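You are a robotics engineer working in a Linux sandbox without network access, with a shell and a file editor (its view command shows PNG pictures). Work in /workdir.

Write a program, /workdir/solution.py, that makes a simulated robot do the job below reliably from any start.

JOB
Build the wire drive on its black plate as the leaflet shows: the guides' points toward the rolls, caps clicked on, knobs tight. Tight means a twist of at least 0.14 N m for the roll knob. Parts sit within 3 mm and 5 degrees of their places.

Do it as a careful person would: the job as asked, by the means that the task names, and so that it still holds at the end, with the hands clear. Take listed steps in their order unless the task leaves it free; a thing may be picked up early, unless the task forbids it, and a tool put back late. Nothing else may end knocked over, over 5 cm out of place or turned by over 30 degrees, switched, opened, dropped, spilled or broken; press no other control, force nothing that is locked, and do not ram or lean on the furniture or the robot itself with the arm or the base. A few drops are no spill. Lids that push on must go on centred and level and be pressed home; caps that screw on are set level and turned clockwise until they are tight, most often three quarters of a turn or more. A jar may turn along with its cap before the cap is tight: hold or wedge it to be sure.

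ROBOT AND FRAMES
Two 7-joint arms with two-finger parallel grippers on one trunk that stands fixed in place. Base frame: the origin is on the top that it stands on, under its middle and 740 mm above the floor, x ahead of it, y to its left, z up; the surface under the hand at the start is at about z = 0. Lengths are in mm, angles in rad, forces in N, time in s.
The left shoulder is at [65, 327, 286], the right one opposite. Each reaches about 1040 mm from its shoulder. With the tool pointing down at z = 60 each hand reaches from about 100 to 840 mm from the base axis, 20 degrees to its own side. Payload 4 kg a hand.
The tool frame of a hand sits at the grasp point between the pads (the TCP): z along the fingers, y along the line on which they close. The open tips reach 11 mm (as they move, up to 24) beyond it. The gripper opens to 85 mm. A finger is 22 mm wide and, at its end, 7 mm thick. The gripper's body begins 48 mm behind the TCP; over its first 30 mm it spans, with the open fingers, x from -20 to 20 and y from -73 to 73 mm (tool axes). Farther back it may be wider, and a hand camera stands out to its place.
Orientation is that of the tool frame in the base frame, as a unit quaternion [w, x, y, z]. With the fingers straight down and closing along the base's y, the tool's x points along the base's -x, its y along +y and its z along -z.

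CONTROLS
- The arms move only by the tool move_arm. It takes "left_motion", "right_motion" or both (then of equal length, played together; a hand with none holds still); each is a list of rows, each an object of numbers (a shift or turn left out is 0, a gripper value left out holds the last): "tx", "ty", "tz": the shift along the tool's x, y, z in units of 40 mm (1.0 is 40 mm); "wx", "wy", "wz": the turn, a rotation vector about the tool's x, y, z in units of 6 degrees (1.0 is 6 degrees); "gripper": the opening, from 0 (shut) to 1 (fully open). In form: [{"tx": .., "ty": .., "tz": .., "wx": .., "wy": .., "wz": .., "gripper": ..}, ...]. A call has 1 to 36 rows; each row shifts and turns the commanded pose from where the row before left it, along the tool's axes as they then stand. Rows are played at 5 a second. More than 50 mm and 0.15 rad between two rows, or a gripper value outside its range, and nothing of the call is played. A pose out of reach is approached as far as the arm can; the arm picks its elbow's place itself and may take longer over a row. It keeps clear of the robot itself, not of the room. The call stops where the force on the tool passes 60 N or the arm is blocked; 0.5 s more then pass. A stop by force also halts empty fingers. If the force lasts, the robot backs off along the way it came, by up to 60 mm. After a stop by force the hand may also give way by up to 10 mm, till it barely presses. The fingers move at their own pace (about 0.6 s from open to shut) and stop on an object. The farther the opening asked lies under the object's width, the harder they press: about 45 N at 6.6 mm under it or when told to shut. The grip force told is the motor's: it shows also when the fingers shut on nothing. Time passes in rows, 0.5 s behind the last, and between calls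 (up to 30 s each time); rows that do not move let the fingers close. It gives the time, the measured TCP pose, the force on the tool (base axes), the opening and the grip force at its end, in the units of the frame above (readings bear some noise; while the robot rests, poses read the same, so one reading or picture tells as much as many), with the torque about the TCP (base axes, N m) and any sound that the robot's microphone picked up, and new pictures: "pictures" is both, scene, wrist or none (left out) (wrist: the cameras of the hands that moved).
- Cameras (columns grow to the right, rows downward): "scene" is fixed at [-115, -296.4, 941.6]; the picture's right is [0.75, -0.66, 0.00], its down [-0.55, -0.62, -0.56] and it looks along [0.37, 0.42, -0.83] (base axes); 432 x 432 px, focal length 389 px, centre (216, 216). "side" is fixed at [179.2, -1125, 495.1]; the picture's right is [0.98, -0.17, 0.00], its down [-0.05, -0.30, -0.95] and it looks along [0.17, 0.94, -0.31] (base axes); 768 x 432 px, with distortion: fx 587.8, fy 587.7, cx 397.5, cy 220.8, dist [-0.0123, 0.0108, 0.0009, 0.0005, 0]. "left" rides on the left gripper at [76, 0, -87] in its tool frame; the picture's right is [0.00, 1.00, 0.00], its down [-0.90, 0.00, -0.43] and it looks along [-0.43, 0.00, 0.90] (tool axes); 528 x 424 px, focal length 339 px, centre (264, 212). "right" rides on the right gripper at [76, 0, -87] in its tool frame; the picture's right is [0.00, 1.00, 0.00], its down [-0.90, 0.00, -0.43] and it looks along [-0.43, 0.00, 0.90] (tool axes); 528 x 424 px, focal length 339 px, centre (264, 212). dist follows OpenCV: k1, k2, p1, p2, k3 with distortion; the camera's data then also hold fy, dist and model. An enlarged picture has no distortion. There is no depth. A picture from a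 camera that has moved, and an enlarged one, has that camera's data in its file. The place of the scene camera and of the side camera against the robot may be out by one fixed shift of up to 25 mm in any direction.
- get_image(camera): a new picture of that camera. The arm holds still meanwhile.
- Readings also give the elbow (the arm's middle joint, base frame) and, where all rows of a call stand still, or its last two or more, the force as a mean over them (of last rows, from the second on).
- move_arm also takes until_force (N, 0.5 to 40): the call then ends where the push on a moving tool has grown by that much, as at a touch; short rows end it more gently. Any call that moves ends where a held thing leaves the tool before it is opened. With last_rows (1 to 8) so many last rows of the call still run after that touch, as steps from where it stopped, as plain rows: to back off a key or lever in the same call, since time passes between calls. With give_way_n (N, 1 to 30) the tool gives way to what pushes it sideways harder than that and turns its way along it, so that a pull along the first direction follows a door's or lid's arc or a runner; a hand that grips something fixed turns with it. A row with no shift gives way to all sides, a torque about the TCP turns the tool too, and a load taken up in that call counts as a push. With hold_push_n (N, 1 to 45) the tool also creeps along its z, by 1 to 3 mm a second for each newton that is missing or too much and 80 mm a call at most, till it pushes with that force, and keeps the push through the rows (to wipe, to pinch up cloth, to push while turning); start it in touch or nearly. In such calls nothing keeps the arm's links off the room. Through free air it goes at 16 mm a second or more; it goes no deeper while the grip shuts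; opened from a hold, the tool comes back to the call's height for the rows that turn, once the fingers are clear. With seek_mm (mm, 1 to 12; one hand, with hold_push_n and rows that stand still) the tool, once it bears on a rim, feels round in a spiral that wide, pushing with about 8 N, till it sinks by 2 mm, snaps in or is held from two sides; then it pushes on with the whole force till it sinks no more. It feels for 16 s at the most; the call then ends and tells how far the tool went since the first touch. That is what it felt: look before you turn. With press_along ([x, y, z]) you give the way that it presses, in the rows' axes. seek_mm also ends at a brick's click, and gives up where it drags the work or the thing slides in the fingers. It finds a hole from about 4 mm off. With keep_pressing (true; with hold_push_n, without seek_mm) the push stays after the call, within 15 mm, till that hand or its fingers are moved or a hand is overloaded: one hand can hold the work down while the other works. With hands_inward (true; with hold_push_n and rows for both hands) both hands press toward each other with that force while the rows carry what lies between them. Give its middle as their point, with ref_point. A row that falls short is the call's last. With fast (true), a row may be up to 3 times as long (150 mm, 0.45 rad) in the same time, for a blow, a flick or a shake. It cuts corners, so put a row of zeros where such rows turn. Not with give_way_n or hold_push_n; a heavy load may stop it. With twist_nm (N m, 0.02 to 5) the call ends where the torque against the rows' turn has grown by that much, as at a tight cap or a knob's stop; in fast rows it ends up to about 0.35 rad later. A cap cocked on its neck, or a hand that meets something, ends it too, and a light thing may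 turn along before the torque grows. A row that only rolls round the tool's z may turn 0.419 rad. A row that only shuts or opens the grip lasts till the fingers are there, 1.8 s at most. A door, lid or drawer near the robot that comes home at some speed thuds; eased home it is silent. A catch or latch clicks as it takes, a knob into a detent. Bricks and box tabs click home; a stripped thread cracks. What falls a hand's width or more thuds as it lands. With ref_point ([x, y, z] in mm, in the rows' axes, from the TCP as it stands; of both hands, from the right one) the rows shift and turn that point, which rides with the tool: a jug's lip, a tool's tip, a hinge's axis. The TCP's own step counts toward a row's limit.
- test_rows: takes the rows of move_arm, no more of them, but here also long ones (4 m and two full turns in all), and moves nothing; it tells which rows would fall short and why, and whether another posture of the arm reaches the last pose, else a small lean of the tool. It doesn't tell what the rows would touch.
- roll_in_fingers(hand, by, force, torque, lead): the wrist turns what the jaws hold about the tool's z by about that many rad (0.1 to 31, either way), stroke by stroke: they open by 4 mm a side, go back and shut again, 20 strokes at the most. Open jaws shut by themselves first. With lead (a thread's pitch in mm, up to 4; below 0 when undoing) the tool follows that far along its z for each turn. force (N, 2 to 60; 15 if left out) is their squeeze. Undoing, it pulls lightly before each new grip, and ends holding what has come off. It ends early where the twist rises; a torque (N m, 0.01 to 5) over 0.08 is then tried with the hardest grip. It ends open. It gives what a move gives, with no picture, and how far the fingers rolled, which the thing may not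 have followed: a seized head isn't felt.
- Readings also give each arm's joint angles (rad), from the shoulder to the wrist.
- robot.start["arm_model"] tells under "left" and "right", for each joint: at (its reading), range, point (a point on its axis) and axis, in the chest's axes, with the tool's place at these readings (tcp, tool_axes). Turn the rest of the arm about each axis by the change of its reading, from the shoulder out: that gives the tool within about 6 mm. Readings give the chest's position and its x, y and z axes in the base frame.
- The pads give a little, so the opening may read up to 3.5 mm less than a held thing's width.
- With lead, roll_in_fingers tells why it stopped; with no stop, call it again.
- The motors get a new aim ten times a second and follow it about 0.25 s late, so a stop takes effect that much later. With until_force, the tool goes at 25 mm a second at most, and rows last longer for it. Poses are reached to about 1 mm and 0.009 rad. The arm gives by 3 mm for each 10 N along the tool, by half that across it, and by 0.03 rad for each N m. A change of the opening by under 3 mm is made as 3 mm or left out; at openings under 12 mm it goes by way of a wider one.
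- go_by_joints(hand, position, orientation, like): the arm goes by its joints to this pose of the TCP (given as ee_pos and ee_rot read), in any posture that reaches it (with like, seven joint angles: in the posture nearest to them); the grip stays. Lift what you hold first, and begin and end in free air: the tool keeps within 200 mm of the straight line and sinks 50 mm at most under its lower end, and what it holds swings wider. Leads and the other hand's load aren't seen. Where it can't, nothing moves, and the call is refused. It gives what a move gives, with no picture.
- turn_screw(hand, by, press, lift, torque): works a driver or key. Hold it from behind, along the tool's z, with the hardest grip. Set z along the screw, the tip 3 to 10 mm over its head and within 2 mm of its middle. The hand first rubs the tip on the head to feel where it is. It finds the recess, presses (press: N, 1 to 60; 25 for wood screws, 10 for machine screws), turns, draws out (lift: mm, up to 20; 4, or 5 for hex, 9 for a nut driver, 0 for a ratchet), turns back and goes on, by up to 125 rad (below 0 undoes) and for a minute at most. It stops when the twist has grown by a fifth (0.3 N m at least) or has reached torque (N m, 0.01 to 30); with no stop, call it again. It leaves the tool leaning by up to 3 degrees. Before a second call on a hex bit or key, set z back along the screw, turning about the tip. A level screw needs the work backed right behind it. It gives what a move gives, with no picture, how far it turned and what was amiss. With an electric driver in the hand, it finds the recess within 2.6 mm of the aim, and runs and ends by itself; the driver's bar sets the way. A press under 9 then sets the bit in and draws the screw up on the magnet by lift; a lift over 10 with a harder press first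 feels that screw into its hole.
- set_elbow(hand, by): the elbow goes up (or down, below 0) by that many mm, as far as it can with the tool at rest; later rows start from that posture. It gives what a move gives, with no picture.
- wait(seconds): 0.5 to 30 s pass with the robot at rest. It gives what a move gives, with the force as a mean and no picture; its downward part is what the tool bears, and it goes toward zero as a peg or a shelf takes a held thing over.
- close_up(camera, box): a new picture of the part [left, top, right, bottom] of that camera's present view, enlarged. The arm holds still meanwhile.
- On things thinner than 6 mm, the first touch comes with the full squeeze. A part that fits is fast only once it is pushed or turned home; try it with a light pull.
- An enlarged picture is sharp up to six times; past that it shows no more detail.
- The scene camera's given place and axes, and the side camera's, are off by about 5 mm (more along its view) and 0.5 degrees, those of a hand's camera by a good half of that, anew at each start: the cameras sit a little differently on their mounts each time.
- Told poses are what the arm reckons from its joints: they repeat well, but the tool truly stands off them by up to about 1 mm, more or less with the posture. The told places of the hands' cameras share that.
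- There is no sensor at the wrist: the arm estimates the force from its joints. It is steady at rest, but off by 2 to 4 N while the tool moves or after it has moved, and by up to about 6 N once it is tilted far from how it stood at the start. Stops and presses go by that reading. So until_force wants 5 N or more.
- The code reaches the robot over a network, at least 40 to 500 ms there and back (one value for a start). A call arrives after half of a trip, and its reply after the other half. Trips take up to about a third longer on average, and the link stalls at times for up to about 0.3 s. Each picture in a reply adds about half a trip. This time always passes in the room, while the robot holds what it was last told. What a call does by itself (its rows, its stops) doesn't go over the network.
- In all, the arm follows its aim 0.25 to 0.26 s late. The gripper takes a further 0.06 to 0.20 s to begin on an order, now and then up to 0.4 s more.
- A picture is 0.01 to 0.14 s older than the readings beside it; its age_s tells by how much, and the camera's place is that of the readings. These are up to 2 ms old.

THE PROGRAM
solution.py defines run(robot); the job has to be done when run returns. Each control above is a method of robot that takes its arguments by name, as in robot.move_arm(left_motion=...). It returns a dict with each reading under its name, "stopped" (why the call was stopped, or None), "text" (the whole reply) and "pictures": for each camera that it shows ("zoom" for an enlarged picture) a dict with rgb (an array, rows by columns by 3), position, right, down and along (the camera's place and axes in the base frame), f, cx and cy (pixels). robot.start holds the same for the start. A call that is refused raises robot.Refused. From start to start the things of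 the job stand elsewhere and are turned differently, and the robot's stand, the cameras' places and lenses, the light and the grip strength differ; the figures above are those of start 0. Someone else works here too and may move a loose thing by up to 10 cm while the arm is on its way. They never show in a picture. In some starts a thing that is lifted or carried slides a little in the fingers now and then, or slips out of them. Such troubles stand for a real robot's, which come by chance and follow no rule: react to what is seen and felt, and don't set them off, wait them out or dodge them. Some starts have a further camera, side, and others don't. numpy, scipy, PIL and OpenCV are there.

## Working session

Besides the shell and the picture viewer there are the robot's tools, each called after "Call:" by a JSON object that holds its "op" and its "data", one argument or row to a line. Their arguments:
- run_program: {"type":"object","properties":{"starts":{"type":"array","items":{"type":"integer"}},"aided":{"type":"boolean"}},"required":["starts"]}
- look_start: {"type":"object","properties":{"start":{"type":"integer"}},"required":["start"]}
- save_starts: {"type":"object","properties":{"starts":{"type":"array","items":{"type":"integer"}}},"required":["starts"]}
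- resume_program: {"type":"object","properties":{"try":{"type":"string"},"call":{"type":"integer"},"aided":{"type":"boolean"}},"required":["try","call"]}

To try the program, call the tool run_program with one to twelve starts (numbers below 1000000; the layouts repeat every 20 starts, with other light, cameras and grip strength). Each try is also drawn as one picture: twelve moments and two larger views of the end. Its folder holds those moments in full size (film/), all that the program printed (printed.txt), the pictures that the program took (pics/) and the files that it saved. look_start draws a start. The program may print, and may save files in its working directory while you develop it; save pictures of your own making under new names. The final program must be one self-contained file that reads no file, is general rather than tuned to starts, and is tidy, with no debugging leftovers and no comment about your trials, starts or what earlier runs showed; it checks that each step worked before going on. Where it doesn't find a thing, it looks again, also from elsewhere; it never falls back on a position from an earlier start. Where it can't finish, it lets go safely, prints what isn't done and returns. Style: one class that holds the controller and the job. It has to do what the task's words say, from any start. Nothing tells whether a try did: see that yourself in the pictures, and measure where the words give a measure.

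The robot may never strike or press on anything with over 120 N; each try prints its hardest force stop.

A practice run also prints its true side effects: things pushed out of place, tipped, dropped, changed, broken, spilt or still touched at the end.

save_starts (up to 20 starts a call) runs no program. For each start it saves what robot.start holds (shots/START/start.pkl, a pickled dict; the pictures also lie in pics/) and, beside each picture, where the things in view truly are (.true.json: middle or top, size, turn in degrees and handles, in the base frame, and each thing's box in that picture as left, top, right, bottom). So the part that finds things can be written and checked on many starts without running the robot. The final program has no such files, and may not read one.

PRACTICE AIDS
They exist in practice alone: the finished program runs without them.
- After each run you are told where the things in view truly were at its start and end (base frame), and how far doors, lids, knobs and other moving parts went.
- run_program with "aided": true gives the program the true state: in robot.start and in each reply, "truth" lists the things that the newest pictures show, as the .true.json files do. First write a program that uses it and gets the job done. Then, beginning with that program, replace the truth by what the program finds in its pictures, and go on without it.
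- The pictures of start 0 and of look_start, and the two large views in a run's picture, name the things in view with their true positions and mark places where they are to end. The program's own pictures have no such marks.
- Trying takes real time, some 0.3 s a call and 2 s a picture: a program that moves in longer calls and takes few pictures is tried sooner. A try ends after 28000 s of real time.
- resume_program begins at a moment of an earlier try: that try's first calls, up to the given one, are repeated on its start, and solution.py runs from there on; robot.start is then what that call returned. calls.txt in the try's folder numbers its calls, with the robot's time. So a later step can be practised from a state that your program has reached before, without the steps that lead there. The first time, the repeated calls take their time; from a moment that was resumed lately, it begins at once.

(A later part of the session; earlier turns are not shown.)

```bash
cd /workdir; cat src/b_vision.py
```

```text
# ---------------------------------------------------------------- pictures

def camera_axes(picture):
    return Rotation.from_matrix(np.array([picture["right"], picture["down"], picture["along"]]).T).as_matrix()


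def project(view, points):
    """The pixels at which these points show."""
    local = (np.asarray(points, float) - view.origin) @ view.axes
    return view.centre + view.f * local[..., :2] / np.maximum(local[..., 2:], 1.0)


def cast(view, pixels, height):
    """Where the rays through these pixels meet the level plane at this height."""
    flat = (np.asarray(pixels, float) - view.centre) / view.f
    rays = np.concatenate([flat, np.ones(flat.shape[:-1] + (1,))], -1) @ view.axes.T
    return view.origin + rays * (height - view.origin[2]) / np.minimum(rays[..., 2:], -0.05)


def remounted(view, mount):
    """The view with its camera shifted (mm) and turned (rad) in its own axes."""
    return SimpleNamespace(**{**vars(view), "origin": view.origin + view.axes @ mount[:3],
                              "axes": view.axes @ Rotation.from_rotvec(mount[3:]).as_matrix()})


def reframed(view, origin, axes):
    """The view in the frame that has this origin and these axes."""
    return SimpleNamespace(**{**vars(view), "origin": (view.origin - origin) @ axes, "axes": axes.T @ view.axes})


def lookup(image, pixels):
    """The image's values at these pixels, zero outside of it."""
    u, v = np.floor(pixels[..., 0]).astype(int), np.floor(pixels[..., 1]).astype(int)
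    inside = (u >= 0) & (u < image.shape[1]) & (v >= 0) & (v < image.shape[0])
    values = image[np.where(inside, v, 0), np.where(inside, u, 0)]
    return values * (inside if image.ndim == 2 else inside[..., None])


def shadow_of(view, *solids):
    """Mask of the pixels that convex solids, given by their corners, cover."""
    mask = np.zeros(view.rgb.shape[:2], np.uint8)
    for corners in solids:
        if ((corners - view.origin) @ view.axes[:, 2]).max() > 10:
            pixels = np.clip(project(view, corners) - 0.5, -3e4, 3e4)
            cv2.fillConvexPoly(mask, cv2.convexHull(np.round(pixels * 8).astype(np.int32)), 1, shift=3)
    return mask > 0


def grown(mask, pixels):
    size = 2 * max(1, int(round(pixels))) + 1
    return cv2.dilate(mask.astype(np.uint8), cv2.getStructuringElement(cv2.MORPH_ELLIPSE, (size, size))) > 0


def colour_masks(view):
    """Sorts the pixels by colour, against the table top's colour in this very picture."""
    log = np.log(cv2.GaussianBlur(view.rgb.astype(np.float32), (0, 0), 0.7) + 8)
    warm, tan, light = log[..., 0] - log[..., 1], log[..., 1] - log[..., 2], log.mean(2)
    table = (tan > 0.16) & (tan < 0.6) & (warm > -0.03) & (warm < 0.33) & (light > 4.1)
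    if table.sum() < 500:
        table = np.ones_like(table)
    for spread in (0.15, 0.08):
        near = np.hypot(warm - np.median(warm[table]), tan - np.median(tan[table])) < spread
        table = table & near if (table & near).any() else table
    warm, tan, light = (x - np.median(x[table]) for x in (warm, tan, light))
    golden = (abs(warm) < 0.28) & (tan > 0.11)
    masks = {
        "table": (np.hypot(warm, tan) < 0.095) & (light > -0.9),
        "green": (warm < -0.35) & (tan > -0.15),
        "blue": (warm < -0.12) & (tan < -0.42),
        "red": (warm > 0.35) & (tan < 0.05 + 0.25 * warm),
        "orange": (warm > 0.28) & (tan > 0.05 + 0.25 * warm),
        "yellow": golden & (tan > 0.42 - 0.35 * light),
        "brass": golden & (tan < 0.42 - 0.35 * light),
    }
    vivid = masks["green"] | masks["blue"] | masks["red"]
    halo = grown(cv2.morphologyEx(vivid.astype(np.uint8), cv2.MORPH_OPEN, np.ones((3, 3))), 2)
    grey = ((tan < -0.075) | (light < -0.9)) & (abs(warm + 0.07) < 0.25) & (tan < 0.25) & ~halo
    gleam = cv2.morphologyEx(light, cv2.MORPH_TOPHAT, np.ones((45, 45))) * (grey & (light > -0.2))
    white = gleam > np.maximum(0.13, 0.4 * ndimage.maximum_filter(gleam, 35))
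    slope = np.linalg.norm([cv2.Sobel(log, -1, *order) / 8 for order in ((1, 0), (0, 1))], axis=(0, 3))
    return SimpleNamespace(light=light, slope=slope, grey=grey, white=white, **masks)


def blobs(mask):
    """The mask's patches, with their holes filled."""
    solid = ndimage.binary_fill_holes(cv2.morphologyEx(mask.astype(np.uint8), cv2.MORPH_CLOSE, np.ones((3, 3))))
    solid = cv2.morphologyEx(solid.astype(np.uint8), cv2.MORPH_OPEN, np.ones((3, 3)))
    count, labels, stats, _ = cv2.connectedComponentsWithStats(solid, connectivity=4)
    return [labels == label for label in range(1, count) if stats[label, cv2.CC_STAT_AREA] > 40]


def middle_of(mask):
    moments = cv2.moments(mask.astype(np.uint8), True)
    return np.array([moments["m10"], moments["m01"]]) / max(moments["m00"], 1) + 0.5


def long_way(view, blob):
    """The heading in which a patch is drawn out on the table."""
    points = cast(view, np.argwhere(blob)[:, ::-1], 10)[:, :2]
    return heading(np.linalg.eigh(np.cov(points.T))[1][:, 1])


def outline_of(view, name, spot, lying=None):
    """The pixels that show a part's colour, as it stands or, of a guide, as it lies along this heading."""
    if lying is not None:
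        half = KINDS[name].width / 2
        return shadow_of(view, placed(np.r_[spot, lying], box_corners((-21, -half, 2), (21, half, 2 * half))))
    if name == "middle guide":  # only its top is white: its sides mirror the table
        return shadow_of(view, cylinder_corners(spot + 40.5 * UP, 7.4, 1.5))
    return shadow_of(view, *(cylinder_corners(spot, *cylinder) for cylinder in KINDS[name].body))


def match_part(view, blob, name, lying=None):
    """Where a part of this kind would be to give this patch, and how well it would (0 to 1)."""
    colours, middle = view.colours, middle_of(blob)
    spot = cast(view, middle, 0.4 * KINDS[name].body[-1][1]) * [1, 1, 0]
    scale = scale_at(view, spot)
    if view.origin[2] < 0.75 * np.linalg.norm((spot - view.origin)[:2]) or not 90 < blob.sum() / scale ** 2 < 4500:
        return spot, 0.0
    for _ in range(3):
        outline = outline_of(view, name, spot, lying)
        seen = outline & ~view.hidden
        if not seen.any():
            return spot, 0.0
        spot = spot + cast(view, middle, 0) - cast(view, middle_of(seen), 0)
    rim = grown(outline, 9 * scale) & ~grown(outline, 3 * scale) & ~view.hidden
    whole_border = grown(blob, 1) & grown(~blob, 1)
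    border = whole_border & ~grown(view.hidden, 2)
    light, brass = np.median(colours.light[blob]), colours.brass & (name in GUIDES)
    points = brass[shadow_of(view, cylinder_corners(spot + 14 * UP, 20, 6))].sum() / scale ** 2
    telling = {"knob": light < -0.6, "roll gear": light > -1.3, "middle guide": 5 < points < 220}.get(name, True)
    if not (telling and rim.any() and border.any()) or np.percentile(colours.slope[border], 35) < 0.03:
        return spot, 0.0
    overlap = (blob & seen).sum() / (blob | seen).sum() * (1.0 if lying is None else 0.8)
    around = (colours.table | brass)[rim].mean()
    return spot, overlap * min(1.0, around / 0.7) * (border.sum() / whole_border.sum()) ** 0.5


def loose_parts(view):
    """The parts on the table in a view: (kind, spot, score) for each."""
    found, best = [], []
    for colour in sorted({kind.colour for kind in KINDS.values()}):
        names = [name for name in KINDS if KINDS[name].colour == colour]
        for blob, name in itertools.product(blobs(getattr(view.colours, colour) & ~view.hidden), names):
            found.append((name, *match_part(view, blob, name)))
            if name in GUIDES:
                found.append((name, *match_part(view, blob, name, long_way(view, blob))))
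    for name, spot, score in sorted(found, key=lambda candidate: -candidate[2]):
        if score > 0.5 and all(np.linalg.norm(spot - other[1]) > 28 for other in best):
            best.append((name, spot, score))
    return best


def find_plate(views):
    """The plate's rough frame, from its dark top and white arrow, or None."""
    step = 2.0
    xs, ys = np.arange(40, 720, step), np.arange(-480, 480, step)
    grid = np.stack([*np.meshgrid(xs, ys), np.full((len(ys), len(xs)), PLATE_TOP)], -1)
    dark, seen, light = (np.zeros(grid.shape[:2], np.float32) for _ in range(3))
    for view in views:
        pixels, free = project(view, grid), ~view.fingers
        dark += lookup(view.colours.grey & (view.colours.light < -0.25) & free, pixels)
        light += lookup(view.colours.light * free, pixels)
        seen += lookup(free, pixels)
    evidence, light = (2 * dark - seen) / np.maximum(seen, 1), light / np.maximum(seen, 1)
    local = np.stack(np.meshgrid(*[np.arange(-75, 76) * step] * 2), -1)
    best = (0.0, None)
    for yaw in range(0, 180, 2):
        outside = (abs(local @ turned("z", yaw)[:2, :2]) - [100, 70]).max(-1)
        inner, rim = outside < 0, (outside > 0) & (outside < 22)
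        match = cv2.filter2D(evidence, -1, (inner / inner.sum() - rim / rim.sum()).astype(np.float32))
        row, column = np.unravel_index(match.argmax(), match.shape)
        if match[row, column] > best[0]:
            best = (match[row, column], (xs[column], ys[row], yaw))
    if best[0] < 0.7:
        return None
    x, y, yaw = best[1]
    light = ndimage.maximum_filter(light, 5)
    arrow = np.array([(u, ARROW[0][1]) for u in range(44, 76, 2)])

    def arrow_light(angle):
        return lookup(light, (arrow @ turned("z", angle)[:2, :2].T + [x - xs[0], y - ys[0]]) / step + 0.5).mean()

    return np.array([x, y, PLATE_TOP, wrapped(max((yaw, yaw + 180), key=arrow_light))])


def find_leaflet(views, plate):
    """The leaflet's frame: origin in the middle of its lower edge, y away from its reader."""
    half, back, top = LEAFLET
    slope = np.array([0, back, top]) / np.hypot(back, top)
    paper = [(u, 0, 0) + slope * s for u in np.linspace(4 - half, half - 4, 30) for s in (3, 6)]
    paper += [(u * (half - 4), 0, 0) + slope * s for u in (-1, 1) for s in range(15, 200, 15)]
    table = [(u, -v, 0) for u in np.linspace(-half, half, 30) for v in (4, 9)]
    table += [(u * (half + 6), 0, 0) + slope * s for u in (-1, 1) for s in range(0, 50, 4)]
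    maps = []
    for view in views:
        white = view.colours.grey & (view.colours.light > -0.3)
        contrast = (white.astype(np.float32) - view.colours.table) * ~view.fingers
        maps.append(cv2.GaussianBlur(contrast, (0, 0), 1.5))
    points, signs = np.array(paper + table), np.r_[np.ones(len(paper)), -np.ones(len(table))]
    best = np.array([*placed(plate, [0, 165, 0])[:2], plate[3]])
    for steps, counts in (((7, 14, 2.5), (11, 7, 6)), ((2, 3, 0.6), (4, 5, 4))):
        shifts = np.array(list(itertools.product(*(np.arange(-n, n + 1) * s for s, n in zip(steps[:2], counts)))))
        options = []
        for yaw in best[2] + np.arange(-counts[2], counts[2] + 1) * steps[2]:
            spots = points @ turned("z", yaw).T + np.c_[best[:2] + shifts, np.zeros(len(shifts))][:, None]
            score = sum(lookup(m, project(view, spots)) @ signs for m, view in zip(maps, views))
            options.append((score.max(), *(best[:2] + shifts[score.argmax()]), yaw))
        best = np.array(max(options)[1:])
    return np.array([*best[:2], 0.0, best[2]])


# ------------------------------------------------- fitting edges to pictures
# An edge model takes the camera's place in the thing's own frame and gives
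# points on the edges that show from there, with the edges' directions.

def line(start, end, count, trim=0.12):
    start, end = np.array(start, float), np.array(end, float)
    points = start + np.linspace(trim, 1 - trim, count)[:, None] * (end - start)
    return points, np.tile(unit(end - start), (count, 1))


def polygon(corners, z, counts, trim=0.12):
    ends = zip(corners, [*corners[1:], corners[0]], itertools.cycle(counts))
    return [line((*a, z), (*b, z), count, trim) for a, b, count in ends]


def arc(radius, z, count, middle=0.0, span=360.0):
    angles = np.radians(middle + span * ((np.arange(count) + 0.5) / count - 0.5))
    c, s, zero = np.cos(angles), np.sin(angles), np.zeros(count)
    return np.c_[radius * c, radius * s, zero + z], np.c_[-s, c, zero]


def lip(radius, z, bevel, count, eye):
    """A top's chamfered edge (bevel below 0 in a bore): the chamfer's middle where it shows."""
    points, directions = arc(1.0, 0.0, count)
    shown = 0.25 + 0.25 * np.sign(bevel) * points @ unit(eye * [1, 1, 0])
    return points * (radius + shown * bevel)[:, None] + np.outer(z - shown * abs(bevel), UP), directions


def rounded(edge, radius, eye):
    """The outline of a rod of this radius round an edge that runs anticlockwise."""
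    points, directions = edge
    return points + radius * unit(np.cross(directions, eye - points)), directions


def flanks(radius, low, high, eye, count):
    """The two straight sides of an upright cylinder."""
    spread = np.degrees(np.arccos(min(1.0, radius / max(np.linalg.norm(eye[:2]), 1e-6))))
    feet = [turned("z", heading(eye) + side * spread)[:, 0] * radius for side in (-1, 1)]
    return [line(foot + low * UP, foot + high * UP, count) for foot in feet]


def plate_edges(eye):
    """The plate's arrow and its rounded rim."""
    edges = polygon(ARROW, 0.3, (6, 2, 10, 2, 10, 2, 6), 0.25)
    corners = [(95.9, -65.9), (95.9, 65.9), (-95.9, 65.9), (-95.9, -65.9)]
    for points, directions in polygon(corners, -3.8, (22, 30), 0.04):
        facing = np.cross(directions[0], UP) @ (eye - points[0]) > 0
        edges.append(rounded((points - facing * 4.55 * UP, directions), 4.1, eye))
    return edges


def block_edges(name, eye):
    """The edges of a guide's block, which are rounded by 1 mm, but for the stretches that its brass may hide."""
    half, edges = np.array([KINDS[name].width / 2, KINDS[name].width / 2 - 1, 20]), []
    for k, *signs in itertools.product(range(3), (1, -1), (1, -1)):
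        along, *faces = np.roll(np.eye(3), -k, 0) * np.c_[[1, *signs]]
        middle = 21 * UP + sum(faces) * half
        facing = [(eye - middle) @ face > 0 for face in faces]
        points, directions = line(middle - along * half, middle + along * half, 20 if k == 2 else 12, 0.05)
        outward = unit(sum(faces) if all(facing) else np.cross(along, eye - middle))
        clear = abs(points[:, 2] - 17.5) > 7
        if middle[2] < 20 and eye[2] > 1:
            clear = (abs((points - middle) @ along) > 0.65 * half[k]) & (middle[0] >= 0)
        if any(facing) and not (all(facing) and k == 2):
            edges.append((points[clear] + outward * np.sign(outward @ sum(faces)), directions[clear]))
    return edges


def brass_edges(name, eye):
    """The flanks of a guide's brass cones, and the rim where one leaves the block."""
    aside, edges = unit(np.cross([1, 0, 0], eye - 17 * UP)), []
    for cone in GUIDES[name]:
        start, root = cone[0]
        if eye[0] * np.sign(start) > -25:
            edges += [line(*([x, 0, 17] + side * radius * aside for x, radius in cone), 8) for side in (1, -1)]
        if eye[0] * np.sign(start) > 25 and abs(start) < 10:
            points, directions = arc(root, start, 10, heading((eye - 17 * UP)[1:]), 120)
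            edges.append((np.roll(points, 1, 1) + 17 * UP, np.roll(directions, 1, 1)))
    return edges


def whole_edges(name, eye):
    """A part's edges together with those of a guide's brass."""
    return part_edges(name, eye) + (brass_edges(name, eye) if name in GUIDES else [])


def fallen_edges(name, rest, eye):
    """The edges of a guide that lies on the table."""
    axes = turned("y", rest.tilt) @ turned("z", rest.twist)
    edges = whole_edges(name, (eye - rest.foot) @ axes)
    return [(points @ axes.T + rest.foot, directions @ axes.T) for points, directions in edges]


def part_edges(name, eye):
    """The edges that show best on an upright part: its rims, its bore and its sides."""
    near = heading(eye)
    if name.endswith("gear"):
        square = polygon([(5.75, -5.75), (5.75, 5.75), (-5.75, 5.75), (-5.75, -5.75)], 24, (14,))
        bore = square if name == "drive gear" else [lip(6.8, 24, -0.5, 50, eye)]
        return [*bore, lip(10.48, 24, 0.5, 40, eye), *flanks(11, 12, 23, eye, 6)]
    if name.endswith("roll"):
        return [lip(19.53, 13, 0.5, 60, eye), lip(11.8, 13, -0.5, 40, eye), arc(20, 0.5, 20, near, 120)]
    if name == "cap":
        return [rounded(arc(11.3, 12.8, 44, near + 180, 190), 2.2, eye), arc(13.4, 0.2, 36, near, 150)]
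    if name == "knob":
        return [arc(3.3, 27.7, 30), arc(12.05, 27.6, 50), arc(13.9, 0.4, 26, near, 140)]
    return block_edges(name, eye)


def pose_axes(pose):
    """The axes of a thing's pose (x, y, z, yaw, tilt about x, tilt about y)."""
    return turned("x", pose[4]) @ turned("y", pose[5]) @ turned("z", pose[3])


def edge_points(view, model, pose):
    edges = model((view.origin - pose[:3]) @ pose_axes(pose))
    return tuple(np.vstack(column) for column in zip(*edges))


def traced(view, edges, pose):
    """The pixels of a thing's edge points, and the edges' normals there."""
    axes = pose_axes(pose)
    pixels = project(view, edges[0] @ axes.T + pose[:3])
    along = unit(project(view, (edges[0] + 0.1 * edges[1]) @ axes.T + pose[:3]) - pixels)
    return pixels, np.c_[-along[:, 1], along[:, 0]]


def scale_at(view, point):
    """Pixels for each mm at this point."""
    return view.f / ((point[:3] - view.origin) @ view.axes[:, 2])


def smoothed(view, pixels):
    return cv2.GaussianBlur(np.log(view.rgb.astype(np.float32) + 14), (0, 0), max(pixels, 0.7))


def nearest_edges(image, pixels, normals, reach):
    """How far along each normal the clearest edge lies, and how clear it is."""
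    offsets = np.linspace(-reach, reach, 41)
    samples = (pixels[:, None] + normals[:, None] * offsets[:, None] - 0.5).astype(np.float32)
    profile = cv2.remap(image, samples[..., 0], samples[..., 1], cv2.INTER_LINEAR, borderMode=cv2.BORDER_REPLICATE)
    gap = int(np.clip(round(10 / reach), 1, 5))
    slope = np.linalg.norm(profile[:, 2 * gap:] - profile[:, :-2 * gap], axis=2) / (gap * reach / 10)
    offsets = offsets[gap:-gap]
    peak = (slope * np.exp(-0.5 * (offsets / reach) ** 2)).argmax(1)
    height = slope[np.arange(len(peak)), peak]
    crest = np.maximum(slope - 0.8 * height[:, None], 0) * (abs(offsets - offsets[peak, None]) < 0.4 * reach)
    inside = ((pixels > 3) & (pixels < np.array(image.shape[1::-1]) - 3)).all(1)
    height = height * inside * (peak > 0) * (peak < len(offsets) - 1)
    return (crest * offsets).sum(1) / (crest.sum(1) + 1e-9), height


def fit_edges(views, model, guess, spread, reaches, blur):
    """Fits a thing's pose to its edges in the views.

    guess and spread hold the pose's six numbers and may go on with six for the
    camera's mount; a spread of zero holds a number fixed. Gives the numbers and the
    share of the edge points in sight that the pictures bear out.
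    """
    guess, spread = (np.r_[x, np.zeros(12 - len(x))] for x in (guess, spread))
    free, state = np.flatnonzero(spread), guess.copy()
    images = [smoothed(view, blur * scale_at(view, guess)) for view in views]

    def misfit(numbers, matches):
        return np.concatenate([((traced(remounted(view, numbers[6:]), edges, numbers)[0] - found) * normals).sum(1)
                               / scale for view, edges, found, normals, scale in matches])

    for reach in reaches:
        matches, weights, in_sight = [], [], 0
        for view, image in zip(views, images):
            seen_from, scale = remounted(view, state[6:]), scale_at(view, state)
            edges = edge_points(seen_from, model, state)
            pixels, normals = traced(seen_from, edges, state)
            offsets, clear = nearest_edges(image, pixels, normals, max(reach * scale, 2.0))
            visible = lookup(~view.fingers, pixels)
            in_sight += visible.sum()
            clear = clear * max(1.0, blur * scale) * visible
            matches.append((view, edges, pixels + normals * offsets[:, None], normals, scale))
            weights.append(np.where(clear > 0.025, clear / (clear + 0.05), 0))
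        weights, noise = np.concatenate(weights), reach / 4
        for _ in range(3):
            errors = misfit(state, matches)
            slopes = np.stack([(misfit(state + np.eye(12)[k] * spread[k] * 1e-3, matches) - errors) * 1e3
                               for k in free], 1)
            trust = weights / (1 + (errors / noise) ** 2) / (4 * noise) ** 2
            pull = slopes.T @ (trust * errors) + (state - guess)[free] / spread[free]
            state[free] -= spread[free] * np.linalg.solve(slopes.T * trust @ slopes + np.eye(len(free)), pull)
    borne_out = (abs(misfit(state, matches)) < 0.45) & (weights > 0)
    return state, borne_out.sum() / max(in_sight, 0.3 * len(weights))


def search_edges(view, model, poses, reach):
    """The pose, of these shifted level by up to reach, that lays a thing's edges best on the picture."""
    scale = scale_at(view, poses[0])
    image = smoothed(view, 0.45 * scale)
    dx, dy = (cv2.Sobel(image, -1, *order) * ~view.fingers[..., None] * scale / 8 for order in ((1, 0), (0, 1)))
    tensor = np.stack([(dx * dx).sum(2), (dx * dy).sum(2), (dy * dy).sum(2)], -1)
    steps = [np.linspace(-limit, limit, 2 * int(limit / 0.6) + 1) for limit in reach]
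    shifts = np.array(list(itertools.product(*steps, [0])))
    best = (-1.0, None)
    for pose in poses:
        edges = edge_points(view, model, pose)
        normals = traced(view, edges, pose)[1]
        values = lookup(tensor, project(view, edges[0] @ pose_axes(pose).T + pose[:3] + shifts[:, None]))
        across = np.maximum((values * np.c_[normals[:, 0] ** 2, 2 * normals.prod(1), normals[:, 1] ** 2]).sum(-1), 0)
        along = np.maximum(values[..., 0] + values[..., 2] - across, 0)
        strength = np.maximum(np.sqrt(across) - np.sqrt(along), 0)
        scores = (strength / (strength + 0.15)).mean(1)
        if scores.max() > best[0]:
            best = (scores.max(), pose + np.r_[shifts[scores.argmax()], 0, 0, 0])
    return best[1]


def fit_part(view, model, guess, spread):
    """Fits a part's pose to an enlarged picture."""
    pose, share = fit_edges([view], model, guess, spread, (1.5, 0.9, 0.6, 0.6), 0.15)
    return pose[:6], share


def measure_standing(view, name, spot):
    """The pose of a part that stands near this spot, and the share of its edges that show."""
    model, period = partial(part_edges, name), KINDS[name].period
    poses = [np.r_[spot, yaw, 0, 0] for yaw in range(0, min(period, 180) + 1, 6)]
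    pose, share = fit_part(view, model, search_edges(view, model, poses, (7.2, 7.2)), [2, 2, 0.5, 5 * (period > 0)])
    if period == 360:
        pose = search_edges(view, partial(brass_edges, name), [pose, pose + [0, 0, 0, 180, 0, 0]], (0, 0))
    return pose, share


def measure_fallen(view, name, spot):
    """The pose of a guide that lies near this spot, the share of its edges that show, and how it rests."""
    poses, options = [np.r_[spot, yaw, 0, 0] for yaw in range(0, 360, 6)], []
    for rest in fallen_rests(name):
        model = partial(fallen_edges, name, rest)
        options.append((*fit_part(view, model, search_edges(view, model, poses, (9, 9)), [2, 2, 0.5, 5]), rest))
    return max(options, key=lambda option: option[1])


def measure_held(view, name, gripped):
    """The pose of a part in the fingers, in a view in the upright hand's frame: as gripped, slid down or tipped."""
    model, twist, up = partial(whole_edges, name), 4 * (name == "drive gear"), pose_axes(gripped)[:, 2]
    pose, share = fit_part(view, model, gripped, [1, 1, 0.3, twist, 0, 0.3])
    lower = [gripped - np.r_[drop * up, 0, 0, 0] for drop in np.arange(1.5, 15, 0.75)]
    slid, slid_share = fit_part(view, model, search_edges(view, model, lower, (0, 0.6)), [0.15, 0.5, 2, twist, 0, 1])
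    stayed = abs(pose[0] - gripped[0]) < 1.2 and share > slid_share - 0.15
    if not stayed and share < slid_share + 0.15:
        pose, share = slid, slid_share
    if share < 0.7:
        pivot = (KINDS[name].tips[0] + 5) * up
        askew = [gripped + np.r_[pivot - turned("y", tilt) @ pivot, 0, 0, tilt] for tilt in range(-36, 37, 3)]
        tipped = fit_part(view, model, search_edges(view, model, askew, (6, 0.6)), [1, 0.5, 1.5, twist, 0, 3])
        if tipped[1] > max(share + 0.15, 0.75):
            return tipped
    return pose, share


def measure_at_home(view, name, foot, yaw):
    """The pose of a part that should sit on this spot, and the share of its edges that show."""
    model = partial(part_edges, name)
    guess = search_edges(view, model, [np.r_[foot, yaw, 0, 0]], (1.8, 1.8))
    return fit_part(view, model, guess, [1, 1, 0.7, 3 * (KINDS[name].period > 0)])
```

```bash
cd /workdir; sed -n 1,330p src/c_job.py
```

```text
# ------------------------------------------------------------------ the job

class WireDriveBuilder:
    """The robot, what is known of the table, and the steps of the job.

    A step that fails raises RuntimeError with the reason.
    """

    def __init__(self, robot):
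        self.robot = robot
        self.reading = robot.start
        self.plate = self.leaflet = None  # frames (x, y, z, yaw)
        self.loose = []                   # the parts seen on the table
        self.duds = []                    # the spots where a closer look found no part
        self.barred = []                  # the grips that a hand couldn't get to
        self.built = []                   # the places that are filled
        self.hand = None                  # the hand at work; the other one is parked
        self.hold = None
        self.unsettled = None             # the place on which a part may have been left, not home
        self.sounds = ""                  # what was heard while the latest part went in
        self.mount = {hand: np.zeros(6) for hand in SIDES}
        self.camera = {}                  # each hand camera's axes in the tool's frame
        self.lever = {}                   # and its place from the TCP, in its own axes
        for hand in SIDES:
            picture, (at, axes) = robot.start["pictures"][hand], self.tool(hand)
            self.camera[hand] = axes.T @ camera_axes(picture)
            self.lever[hand] = (picture["position"] - at) @ camera_axes(picture)

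    # ---- readings

    def tool(self, hand=None):
        """The TCP and the tool's axes."""
        at, rotation = (self.reading[f"{hand or self.hand}_ee_{key}"] for key in ("pos", "rot"))
        return np.array(at, float), Rotation.from_quat(np.roll(rotation, -1)).as_matrix()

    def pose(self):
        """The working hand's pose; the last joint tells how its yaw is wound."""
        at, axes = self.tool()
        yaw = heading(axes[:, 1]) - 90
        pose = Pose(at, yaw, heading((turned("z", -yaw) @ -axes[:, 2])[[2, 0]]))
        winding = 180 - np.degrees(self.reading[self.hand + "_joint angles"][6])
        wound = heading(wrist_of(self.hand, pose)) + SIDES[self.hand] * winding
        return pose._replace(yaw=wound + wrapped(yaw - wound))

    def opening(self):
        return self.reading[self.hand + "_width"]

    # ---- room to move

    def distances(self, points, skip=None):
        """How far each point is from the nearest thing on the table."""
        posts = list(ROBOT_FEET)
        for part in self.loose:
            kind = KINDS[part.name]
            brass = [(kind.reach, 23)] if part.name in GUIDES else []
            if part is not skip:
                posts += [(*part.spot[:2], radius, top) for radius, top in [*kind.body, *brass]]
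        for place in PLACES:
            x, y, z = placed(self.plate, place.foot)
            if place in self.built:
                posts += [(x, y, radius, z + top) for radius, top in KINDS[place.kind].body]
            elif "gear" in place.kind:
                posts.append((x, y, 6, PLATE_TOP + place.entry))
        posts = np.array(posts, float)
        aside = [np.hypot(points[:, :1] - posts[:, 0], points[:, 1:2] - posts[:, 1]) - posts[:, 2]]
        above = [points[:, 2:] - posts[:, 3]]
        local = (points - self.plate[:3]) @ turned("z", self.plate[3])
        aside.append((abs(local) - HOUSING[1])[:, :2].max(1, keepdims=True))
        above.append(local[:, 2:] - HOUSING[1][2])
        radius, level, end = MOTOR
        aside.append(abs(local[:, 1:2]) - end + 60 * (local[:, 1:2] < 0))
        above.append(np.hypot(local[:, :1], np.maximum(local[:, 2:] - level, 0)) - radius)
        half, back, top = LEAFLET
        x, y, z = ((points - self.leaflet[:3]) @ turned("z", self.leaflet[3])).T[..., None]
        aside.append(np.maximum(abs(x) - half, y - 1.45 * back) - 3)
        above.append(np.maximum((z * back - y * top) / np.hypot(back, top), z - top) - 3)
        aside, above = np.hstack(aside), np.hstack(above)
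        outside = np.hypot(np.maximum(aside, 0), np.maximum(above, 0))
        return (outside + np.minimum(np.maximum(aside, above), 0)).min(1)

    def room(self, poses, opening, skip=None, laden=False):
        """The least gap that the hand, and if laden its part, leaves at any of these poses."""
        balls = hand_balls(opening)
        if laden:
            reach = KINDS[self.hold.name].reach
            up = tool_axes(0, self.hold.lean)[2]
            rim = cylinder_corners(np.zeros(3), reach - 5, 0)[::2] @ tool_axes(0, self.hold.lean)
            balls = np.vstack([balls, np.c_[self.hold.foot + rim + 5 * up, np.full(len(rim), 5)]])
        centres = np.vstack([pose.at + balls[:, :3] @ tool_axes(pose.yaw, pose.lean).T for pose in poses])
        behind_leaflet = self.leaflet[0] + 1.6 * LEAFLET[1] - centres[:, 0]
        gaps = np.min([self.distances(centres, skip), centres[:, 2] + 12, behind_leaflet], axis=0)
        return (gaps - np.tile(balls[:, 3], len(poses))).min()

    # ---- moving

    def rows(self, path):
        """The rows of move_arm that lead along a path from where the hand is."""
        at, axes = self.tool()
        rows = []
        for pose in path:
            goal = tool_axes(pose.yaw, pose.lean)
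            step = np.r_[(pose.at - at) @ axes / 40, Rotation.from_matrix(axes.T @ goal).as_rotvec(degrees=True) / 6]
            rows.append(dict(zip(("tx", "ty", "tz", "wx", "wy", "wz"), step.tolist())))
            at, axes = pose.at, goal
        return rows

    def play(self, rows, **options):
        self.reading = self.robot.move_arm(**{self.hand + "_motion": rows}, **options)
        self.sounds += self.reading.get("heard") or ""

    def follow(self, path, **options):
        """Plays a path and lets the arm settle; tells whether it got to the end."""
        for first in range(0, len(path), 34):
            self.play(self.rows(path[first:first + 34]) + [{"tz": 0}] * 2, **options)
            if self.reading["stopped"] or "out of reach" in self.reading["text"]:
                break
        return not self.reading["stopped"] and np.linalg.norm(self.tool()[0] - path[-1].at) < 8

    def glide(self, goal, **options):
        return self.follow(in_steps([self.pose(), goal]), **options)

    def creep(self, pose, start, end):
        """Goes in short rows from one height over a pose to another; tells whether nothing was in the way."""
        count = min(int(abs(end - start) / 0.8), 34)
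        return self.follow([raised(pose, z) for z in np.linspace(start, end, count + 1)[1:]], until_force=5)

    def set_opening(self, width):
        self.play([{"gripper": float(np.clip(width / 85, 0, 1))}])

    def swing(self, goal):
        """Goes by the joints, high over the table, and arrives with the elbow up."""
        if self.pose().at[2] < HIGH - 20:
            self.glide(lifted(self.hand, self.pose(), HIGH))
        goal, side = lifted(self.hand, goal, HIGH), SIDES[self.hand]
        azimuth = heading(wrist_of(self.hand, goal))
        like = np.radians([-side * azimuth, 10, 0, 95, 0, 75, 180 - side * (goal.yaw - azimuth)])
        orientation = np.roll(Rotation.from_matrix(tool_axes(goal.yaw, goal.lean)).as_quat(), 1)
        try:
            self.reading = self.robot.go_by_joints(hand=self.hand, position=goal.at.tolist(),
                                                   orientation=orientation.tolist(), like=like.tolist())
        except self.robot.Refused:
            self.follow(route(self.hand, self.pose(), goal, HIGH))

    def way_to(self, goal):
        """The lowest route to the goal that keeps clear of things."""
        start = self.pose()
        room = partial(self.room, opening=self.opening(), laden=self.hold is not None)
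        wanted = min(15, room([start]) - 1, room([goal]) - 1)
        routes = [route(self.hand, start, goal, height) for height in (0, 130, 165, 210, 270, HIGH)]
        return max(routes, key=lambda path: min(wanted, room(in_between([start, *path]))))

    def travel(self, goal):
        """Takes the hand through free air to the goal; tells whether it got there."""
        across = turned("z", heading(wrist_of(self.hand, self.pose())))[:, 1]
        if self.pose().at[2] > HIGH - 20:
            self.swing(goal)
        elif abs(across @ (self.reading[self.hand + "_elbow"] - SHOULDER[self.hand])) > 90:
            self.reading = self.robot.set_elbow(hand=self.hand, by=200)
        if self.follow(self.way_to(goal)):
            return True
        if self.reading["stopped"]:
            return False
        self.swing(goal)
        return self.follow(self.way_to(goal))

    def park(self):
        self.swing(Pose(np.array([250.0, 540.0 * SIDES[self.hand], HIGH]), 180.0 * SIDES[self.hand], 0.0))

    def use(self, hand):
        if hand != self.hand:
            self.park()
            self.hand = hand

    # ---- looking

    def view_of(self, picture):
        """A picture with its camera's corrected place and a mask of the fingers."""
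        at, tool = self.tool()
        axes = camera_axes(picture)
        view = SimpleNamespace(rgb=picture["rgb"], origin=at + axes @ self.lever[self.hand], axes=axes,
                               f=picture["f"], centre=np.array([picture["cx"], picture["cy"]], float))
        view = remounted(view, self.mount[self.hand])
        view.fingers = shadow_of(view, *(solid @ tool.T + at for solid in finger_solids(self.opening() - 1.5)))
        return view

    def look(self):
        """A picture of the hand's camera; what it shows goes into the list of loose parts."""
        view = self.view_of(self.robot.get_image(camera=self.hand)["pictures"][self.hand])
        view.fingers = grown(view.fingers, 2 if self.mount[self.hand].any() else 14)
        if self.hold:
            at, axes = self.tool()
            kind = KINDS[self.hold.name]
            corners = cylinder_corners(-3 * UP, kind.reach + 3, kind.body[-1][1] + 6) @ tool_axes(0, self.hold.lean)
            view.fingers |= shadow_of(view, (corners + self.hold.foot) @ axes.T + at)
        view.colours = colour_masks(view)
        if self.leaflet is not None:
            self.take_stock(view)
        return view

    def zoom(self, view, point, span):
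        """An enlarged picture, about span mm high, round this point of the present view."""
        size = np.array(view.rgb.shape[1::-1], float)
        half = size / np.clip(size[1] / (span * scale_at(view, point)), 1.2, 6) / 2
        middle = np.clip(project(view, point), half, size - half)
        box = np.r_[middle - half, middle + half].tolist()
        return self.view_of(self.robot.close_up(camera=self.hand, box=box)["pictures"]["zoom"])

    def view_pose(self, point, distance, yaw, lean):
        """The hand's pose that has this point straight ahead of its camera."""
        ahead = self.camera[self.hand] @ (self.lever[self.hand] + [0, 0, distance])
        return Pose(point - tool_axes(yaw, lean) @ ahead, yaw, lean)

    def hidden_in(self, view):
        """Mask of the pixels in which the work, the leaflet or the robot hides the table."""
        half, back, top = LEAFLET
        radius, level, end = MOTOR
        motor = cylinder_corners(np.array([0, level, 0]), radius, end)[:, [0, 2, 1]]
        leaflet = [(x, y, z) for x in (-half, half) for y, z in ((0, 0), (back, top), (1.4 * back, 0))]
        solids = [placed(self.plate, box_corners(*HOUSING) * 1.02), placed(self.plate, motor),
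                  placed(self.leaflet, leaflet)]
        for place in self.built:
            kind = KINDS[place.kind]
            solids.append(cylinder_corners(placed(self.plate, place.foot), kind.reach, kind.body[-1][1]))
        for x, y, radius, top in ROBOT_FEET:
            solids.append(cylinder_corners(np.array([x, y, 0]), radius, min(top, view.origin[2] - 40)))
        hidden = view.fingers | grown(shadow_of(view, *solids), 2)
        hidden[[0, -1]] = hidden[:, [0, -1]] = True
        return hidden

    def take_stock(self, view):
        """Drops from the list the parts that a view shows to be gone, and adds those that it shows."""
        view.hidden = self.hidden_in(view)
        for part in list(self.loose):
            outline = outline_of(view, part.name, part.spot)
            if outline.any() and not view.hidden[outline].any():
                zone = grown(outline, min(part.error * scale_at(view, part.spot), 30))
                if (view.hidden | ~view.colours.table)[zone].sum() < 0.2 * outline.sum():
                    self.forget(part)
        for name, foot, score in loose_parts(view):
            misled = score < 0.75 and any(np.linalg.norm(foot - spot) < 25 for spot in self.duds)
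            if misled or not (-70 < foot[0] < 760 and abs(foot[1]) < 720):
                continue
            error = 0.012 * np.linalg.norm(foot - view.origin) / score ** 3
            part = next((p for p in self.loose if np.linalg.norm(p.spot - foot) < 28), None)
            if part is None:
                part = new_part(name, foot, error)
                self.loose.append(part)
            elif error < part.error or np.linalg.norm(part.spot - foot) > error + part.error + 4:
                part.spot, part.error = foot, error
            part.votes[name] += 1 / error
            part.name = part.votes.most_common(1)[0][0]

    def forget(self, part):
        self.loose = [other for other in self.loose if other is not part]

    def scan(self, x, y, yaw):
        """A picture from high above this spot."""
        self.swing(self.view_pose(np.array([x, y, 0.0]), 460, yaw, 25))
        self.play([{"gripper": 1}] * 2)
        return self.look()

    def survey(self):
        """Finds the plate, the leaflet and the parts, and learns how the cameras sit."""
        for self.hand in SIDES:
            self.glide(raised(self.pose(), 70))
            self.park()
        views = {hand: [] for hand in SIDES}
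        for spots in SCANS:
            for hand, side in reversed(SIDES.items()):
                self.use(hand)
                views[hand] += [self.scan(x, side * y, side * yaw) for x, y, yaw in spots]
            self.plate = find_plate(sum(views.values(), []))
            if self.plate is not None:
                break
        else:
            raise RuntimeError("the plate is nowhere to be seen")
        self.leaflet = find_leaflet(sum(views.values(), []), self.plate)
        for hand in SIDES:
            self.use(hand)
            self.calibrate()
        self.loose = []
        for hand in SIDES:
            for view in views[hand]:
                self.take_stock(remounted(view, self.mount[hand]))

    def calibrate(self):
        """Sees the plate from all sides, which tells its place apart from the camera's mount."""
        views = []
        for yaw in yaws_for(self.hand, self.plate[:3], 90, self.plate[3] + 45)[::SIDES[self.hand]]:
            aside = 40 if len(views) % 2 else -40
            pose = Pose(self.plate[:3] + turned("z", yaw) @ [12, aside, 160], yaw, 0.0)
            if ease(self.hand, pose) > 0 and self.travel(pose):
                self.reading = self.robot.wait(seconds=0.5)
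                views.append(self.look())
        if len(views) < 2:
            raise RuntimeError(f"the {self.hand} hand can't get round the plate")
        spread = [10, 10, 0, 5, 0, 0, 3, 3, 3, 0.01, 0.01, 0.01]
        state, share = fit_edges(views, plate_edges, self.plate, spread, (9, 6, 4, 2.5, 1.5, 1), 0.2)
        if share < 0.45:
            raise RuntimeError("the plate doesn't look as it should")
        self.plate, self.mount[self.hand] = state[:4], state[6:]

    # ---- picking up

    def grip_at(self, part, hand, yaw, lean):
        """The grip on a part from this side, or None; where room is short, it opens less and takes it higher up."""
        kind, (tilt, twist), options = KINDS[part.name], attitude(part, yaw), []
        width = kind.width + 2 * (part.name in GUIDES and abs(wrapped(twist, 180)) > 45)
        for tips, play in zip(kind.tips, (10, 5)):
            pose = grip_pose(on_axis(part, tips + 6) - 6 * UP, width, yaw, lean)
            slack = min(ease(hand, pose), ease(hand, raised(pose, HOVER)))
            if slack < 0 or any(same_grip(grip, hand, pose) for grip in self.barred):
                break
            room = self.room([raised(pose, z) for z in (0, 15, 35, HOVER)], width + play, part)
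            merit = 7 * min(room, 2.5) + min(room, 9) + min(slack, 60) / 15 - 1.2 * (10 - play) - part.error / 10
            merit -= np.linalg.norm(wrist_of(hand, pose)[:2]) / 400 + 8 * (lean != 0) + 3 * (lean < 0) + abs(lean) / 5
            merit -= min(abs(yaw - self.pose().yaw), 60) / 60 if hand == self.hand else 1
            merit -= max(abs(lean - tilt) - STEEPEST, 0)
            if room > -2:
                options.append(Grip(merit, part, hand, pose, width, width + play))
            if room > 2.5:
                break
        return best_of(options)

    def grip_on(self, part, hands=SIDES):
        """The best grip on a part, or None; the hand leans only where it has to."""
        step, first, best = 15, 0, None
        if part.name in GUIDES and part.yaw is not None:
```

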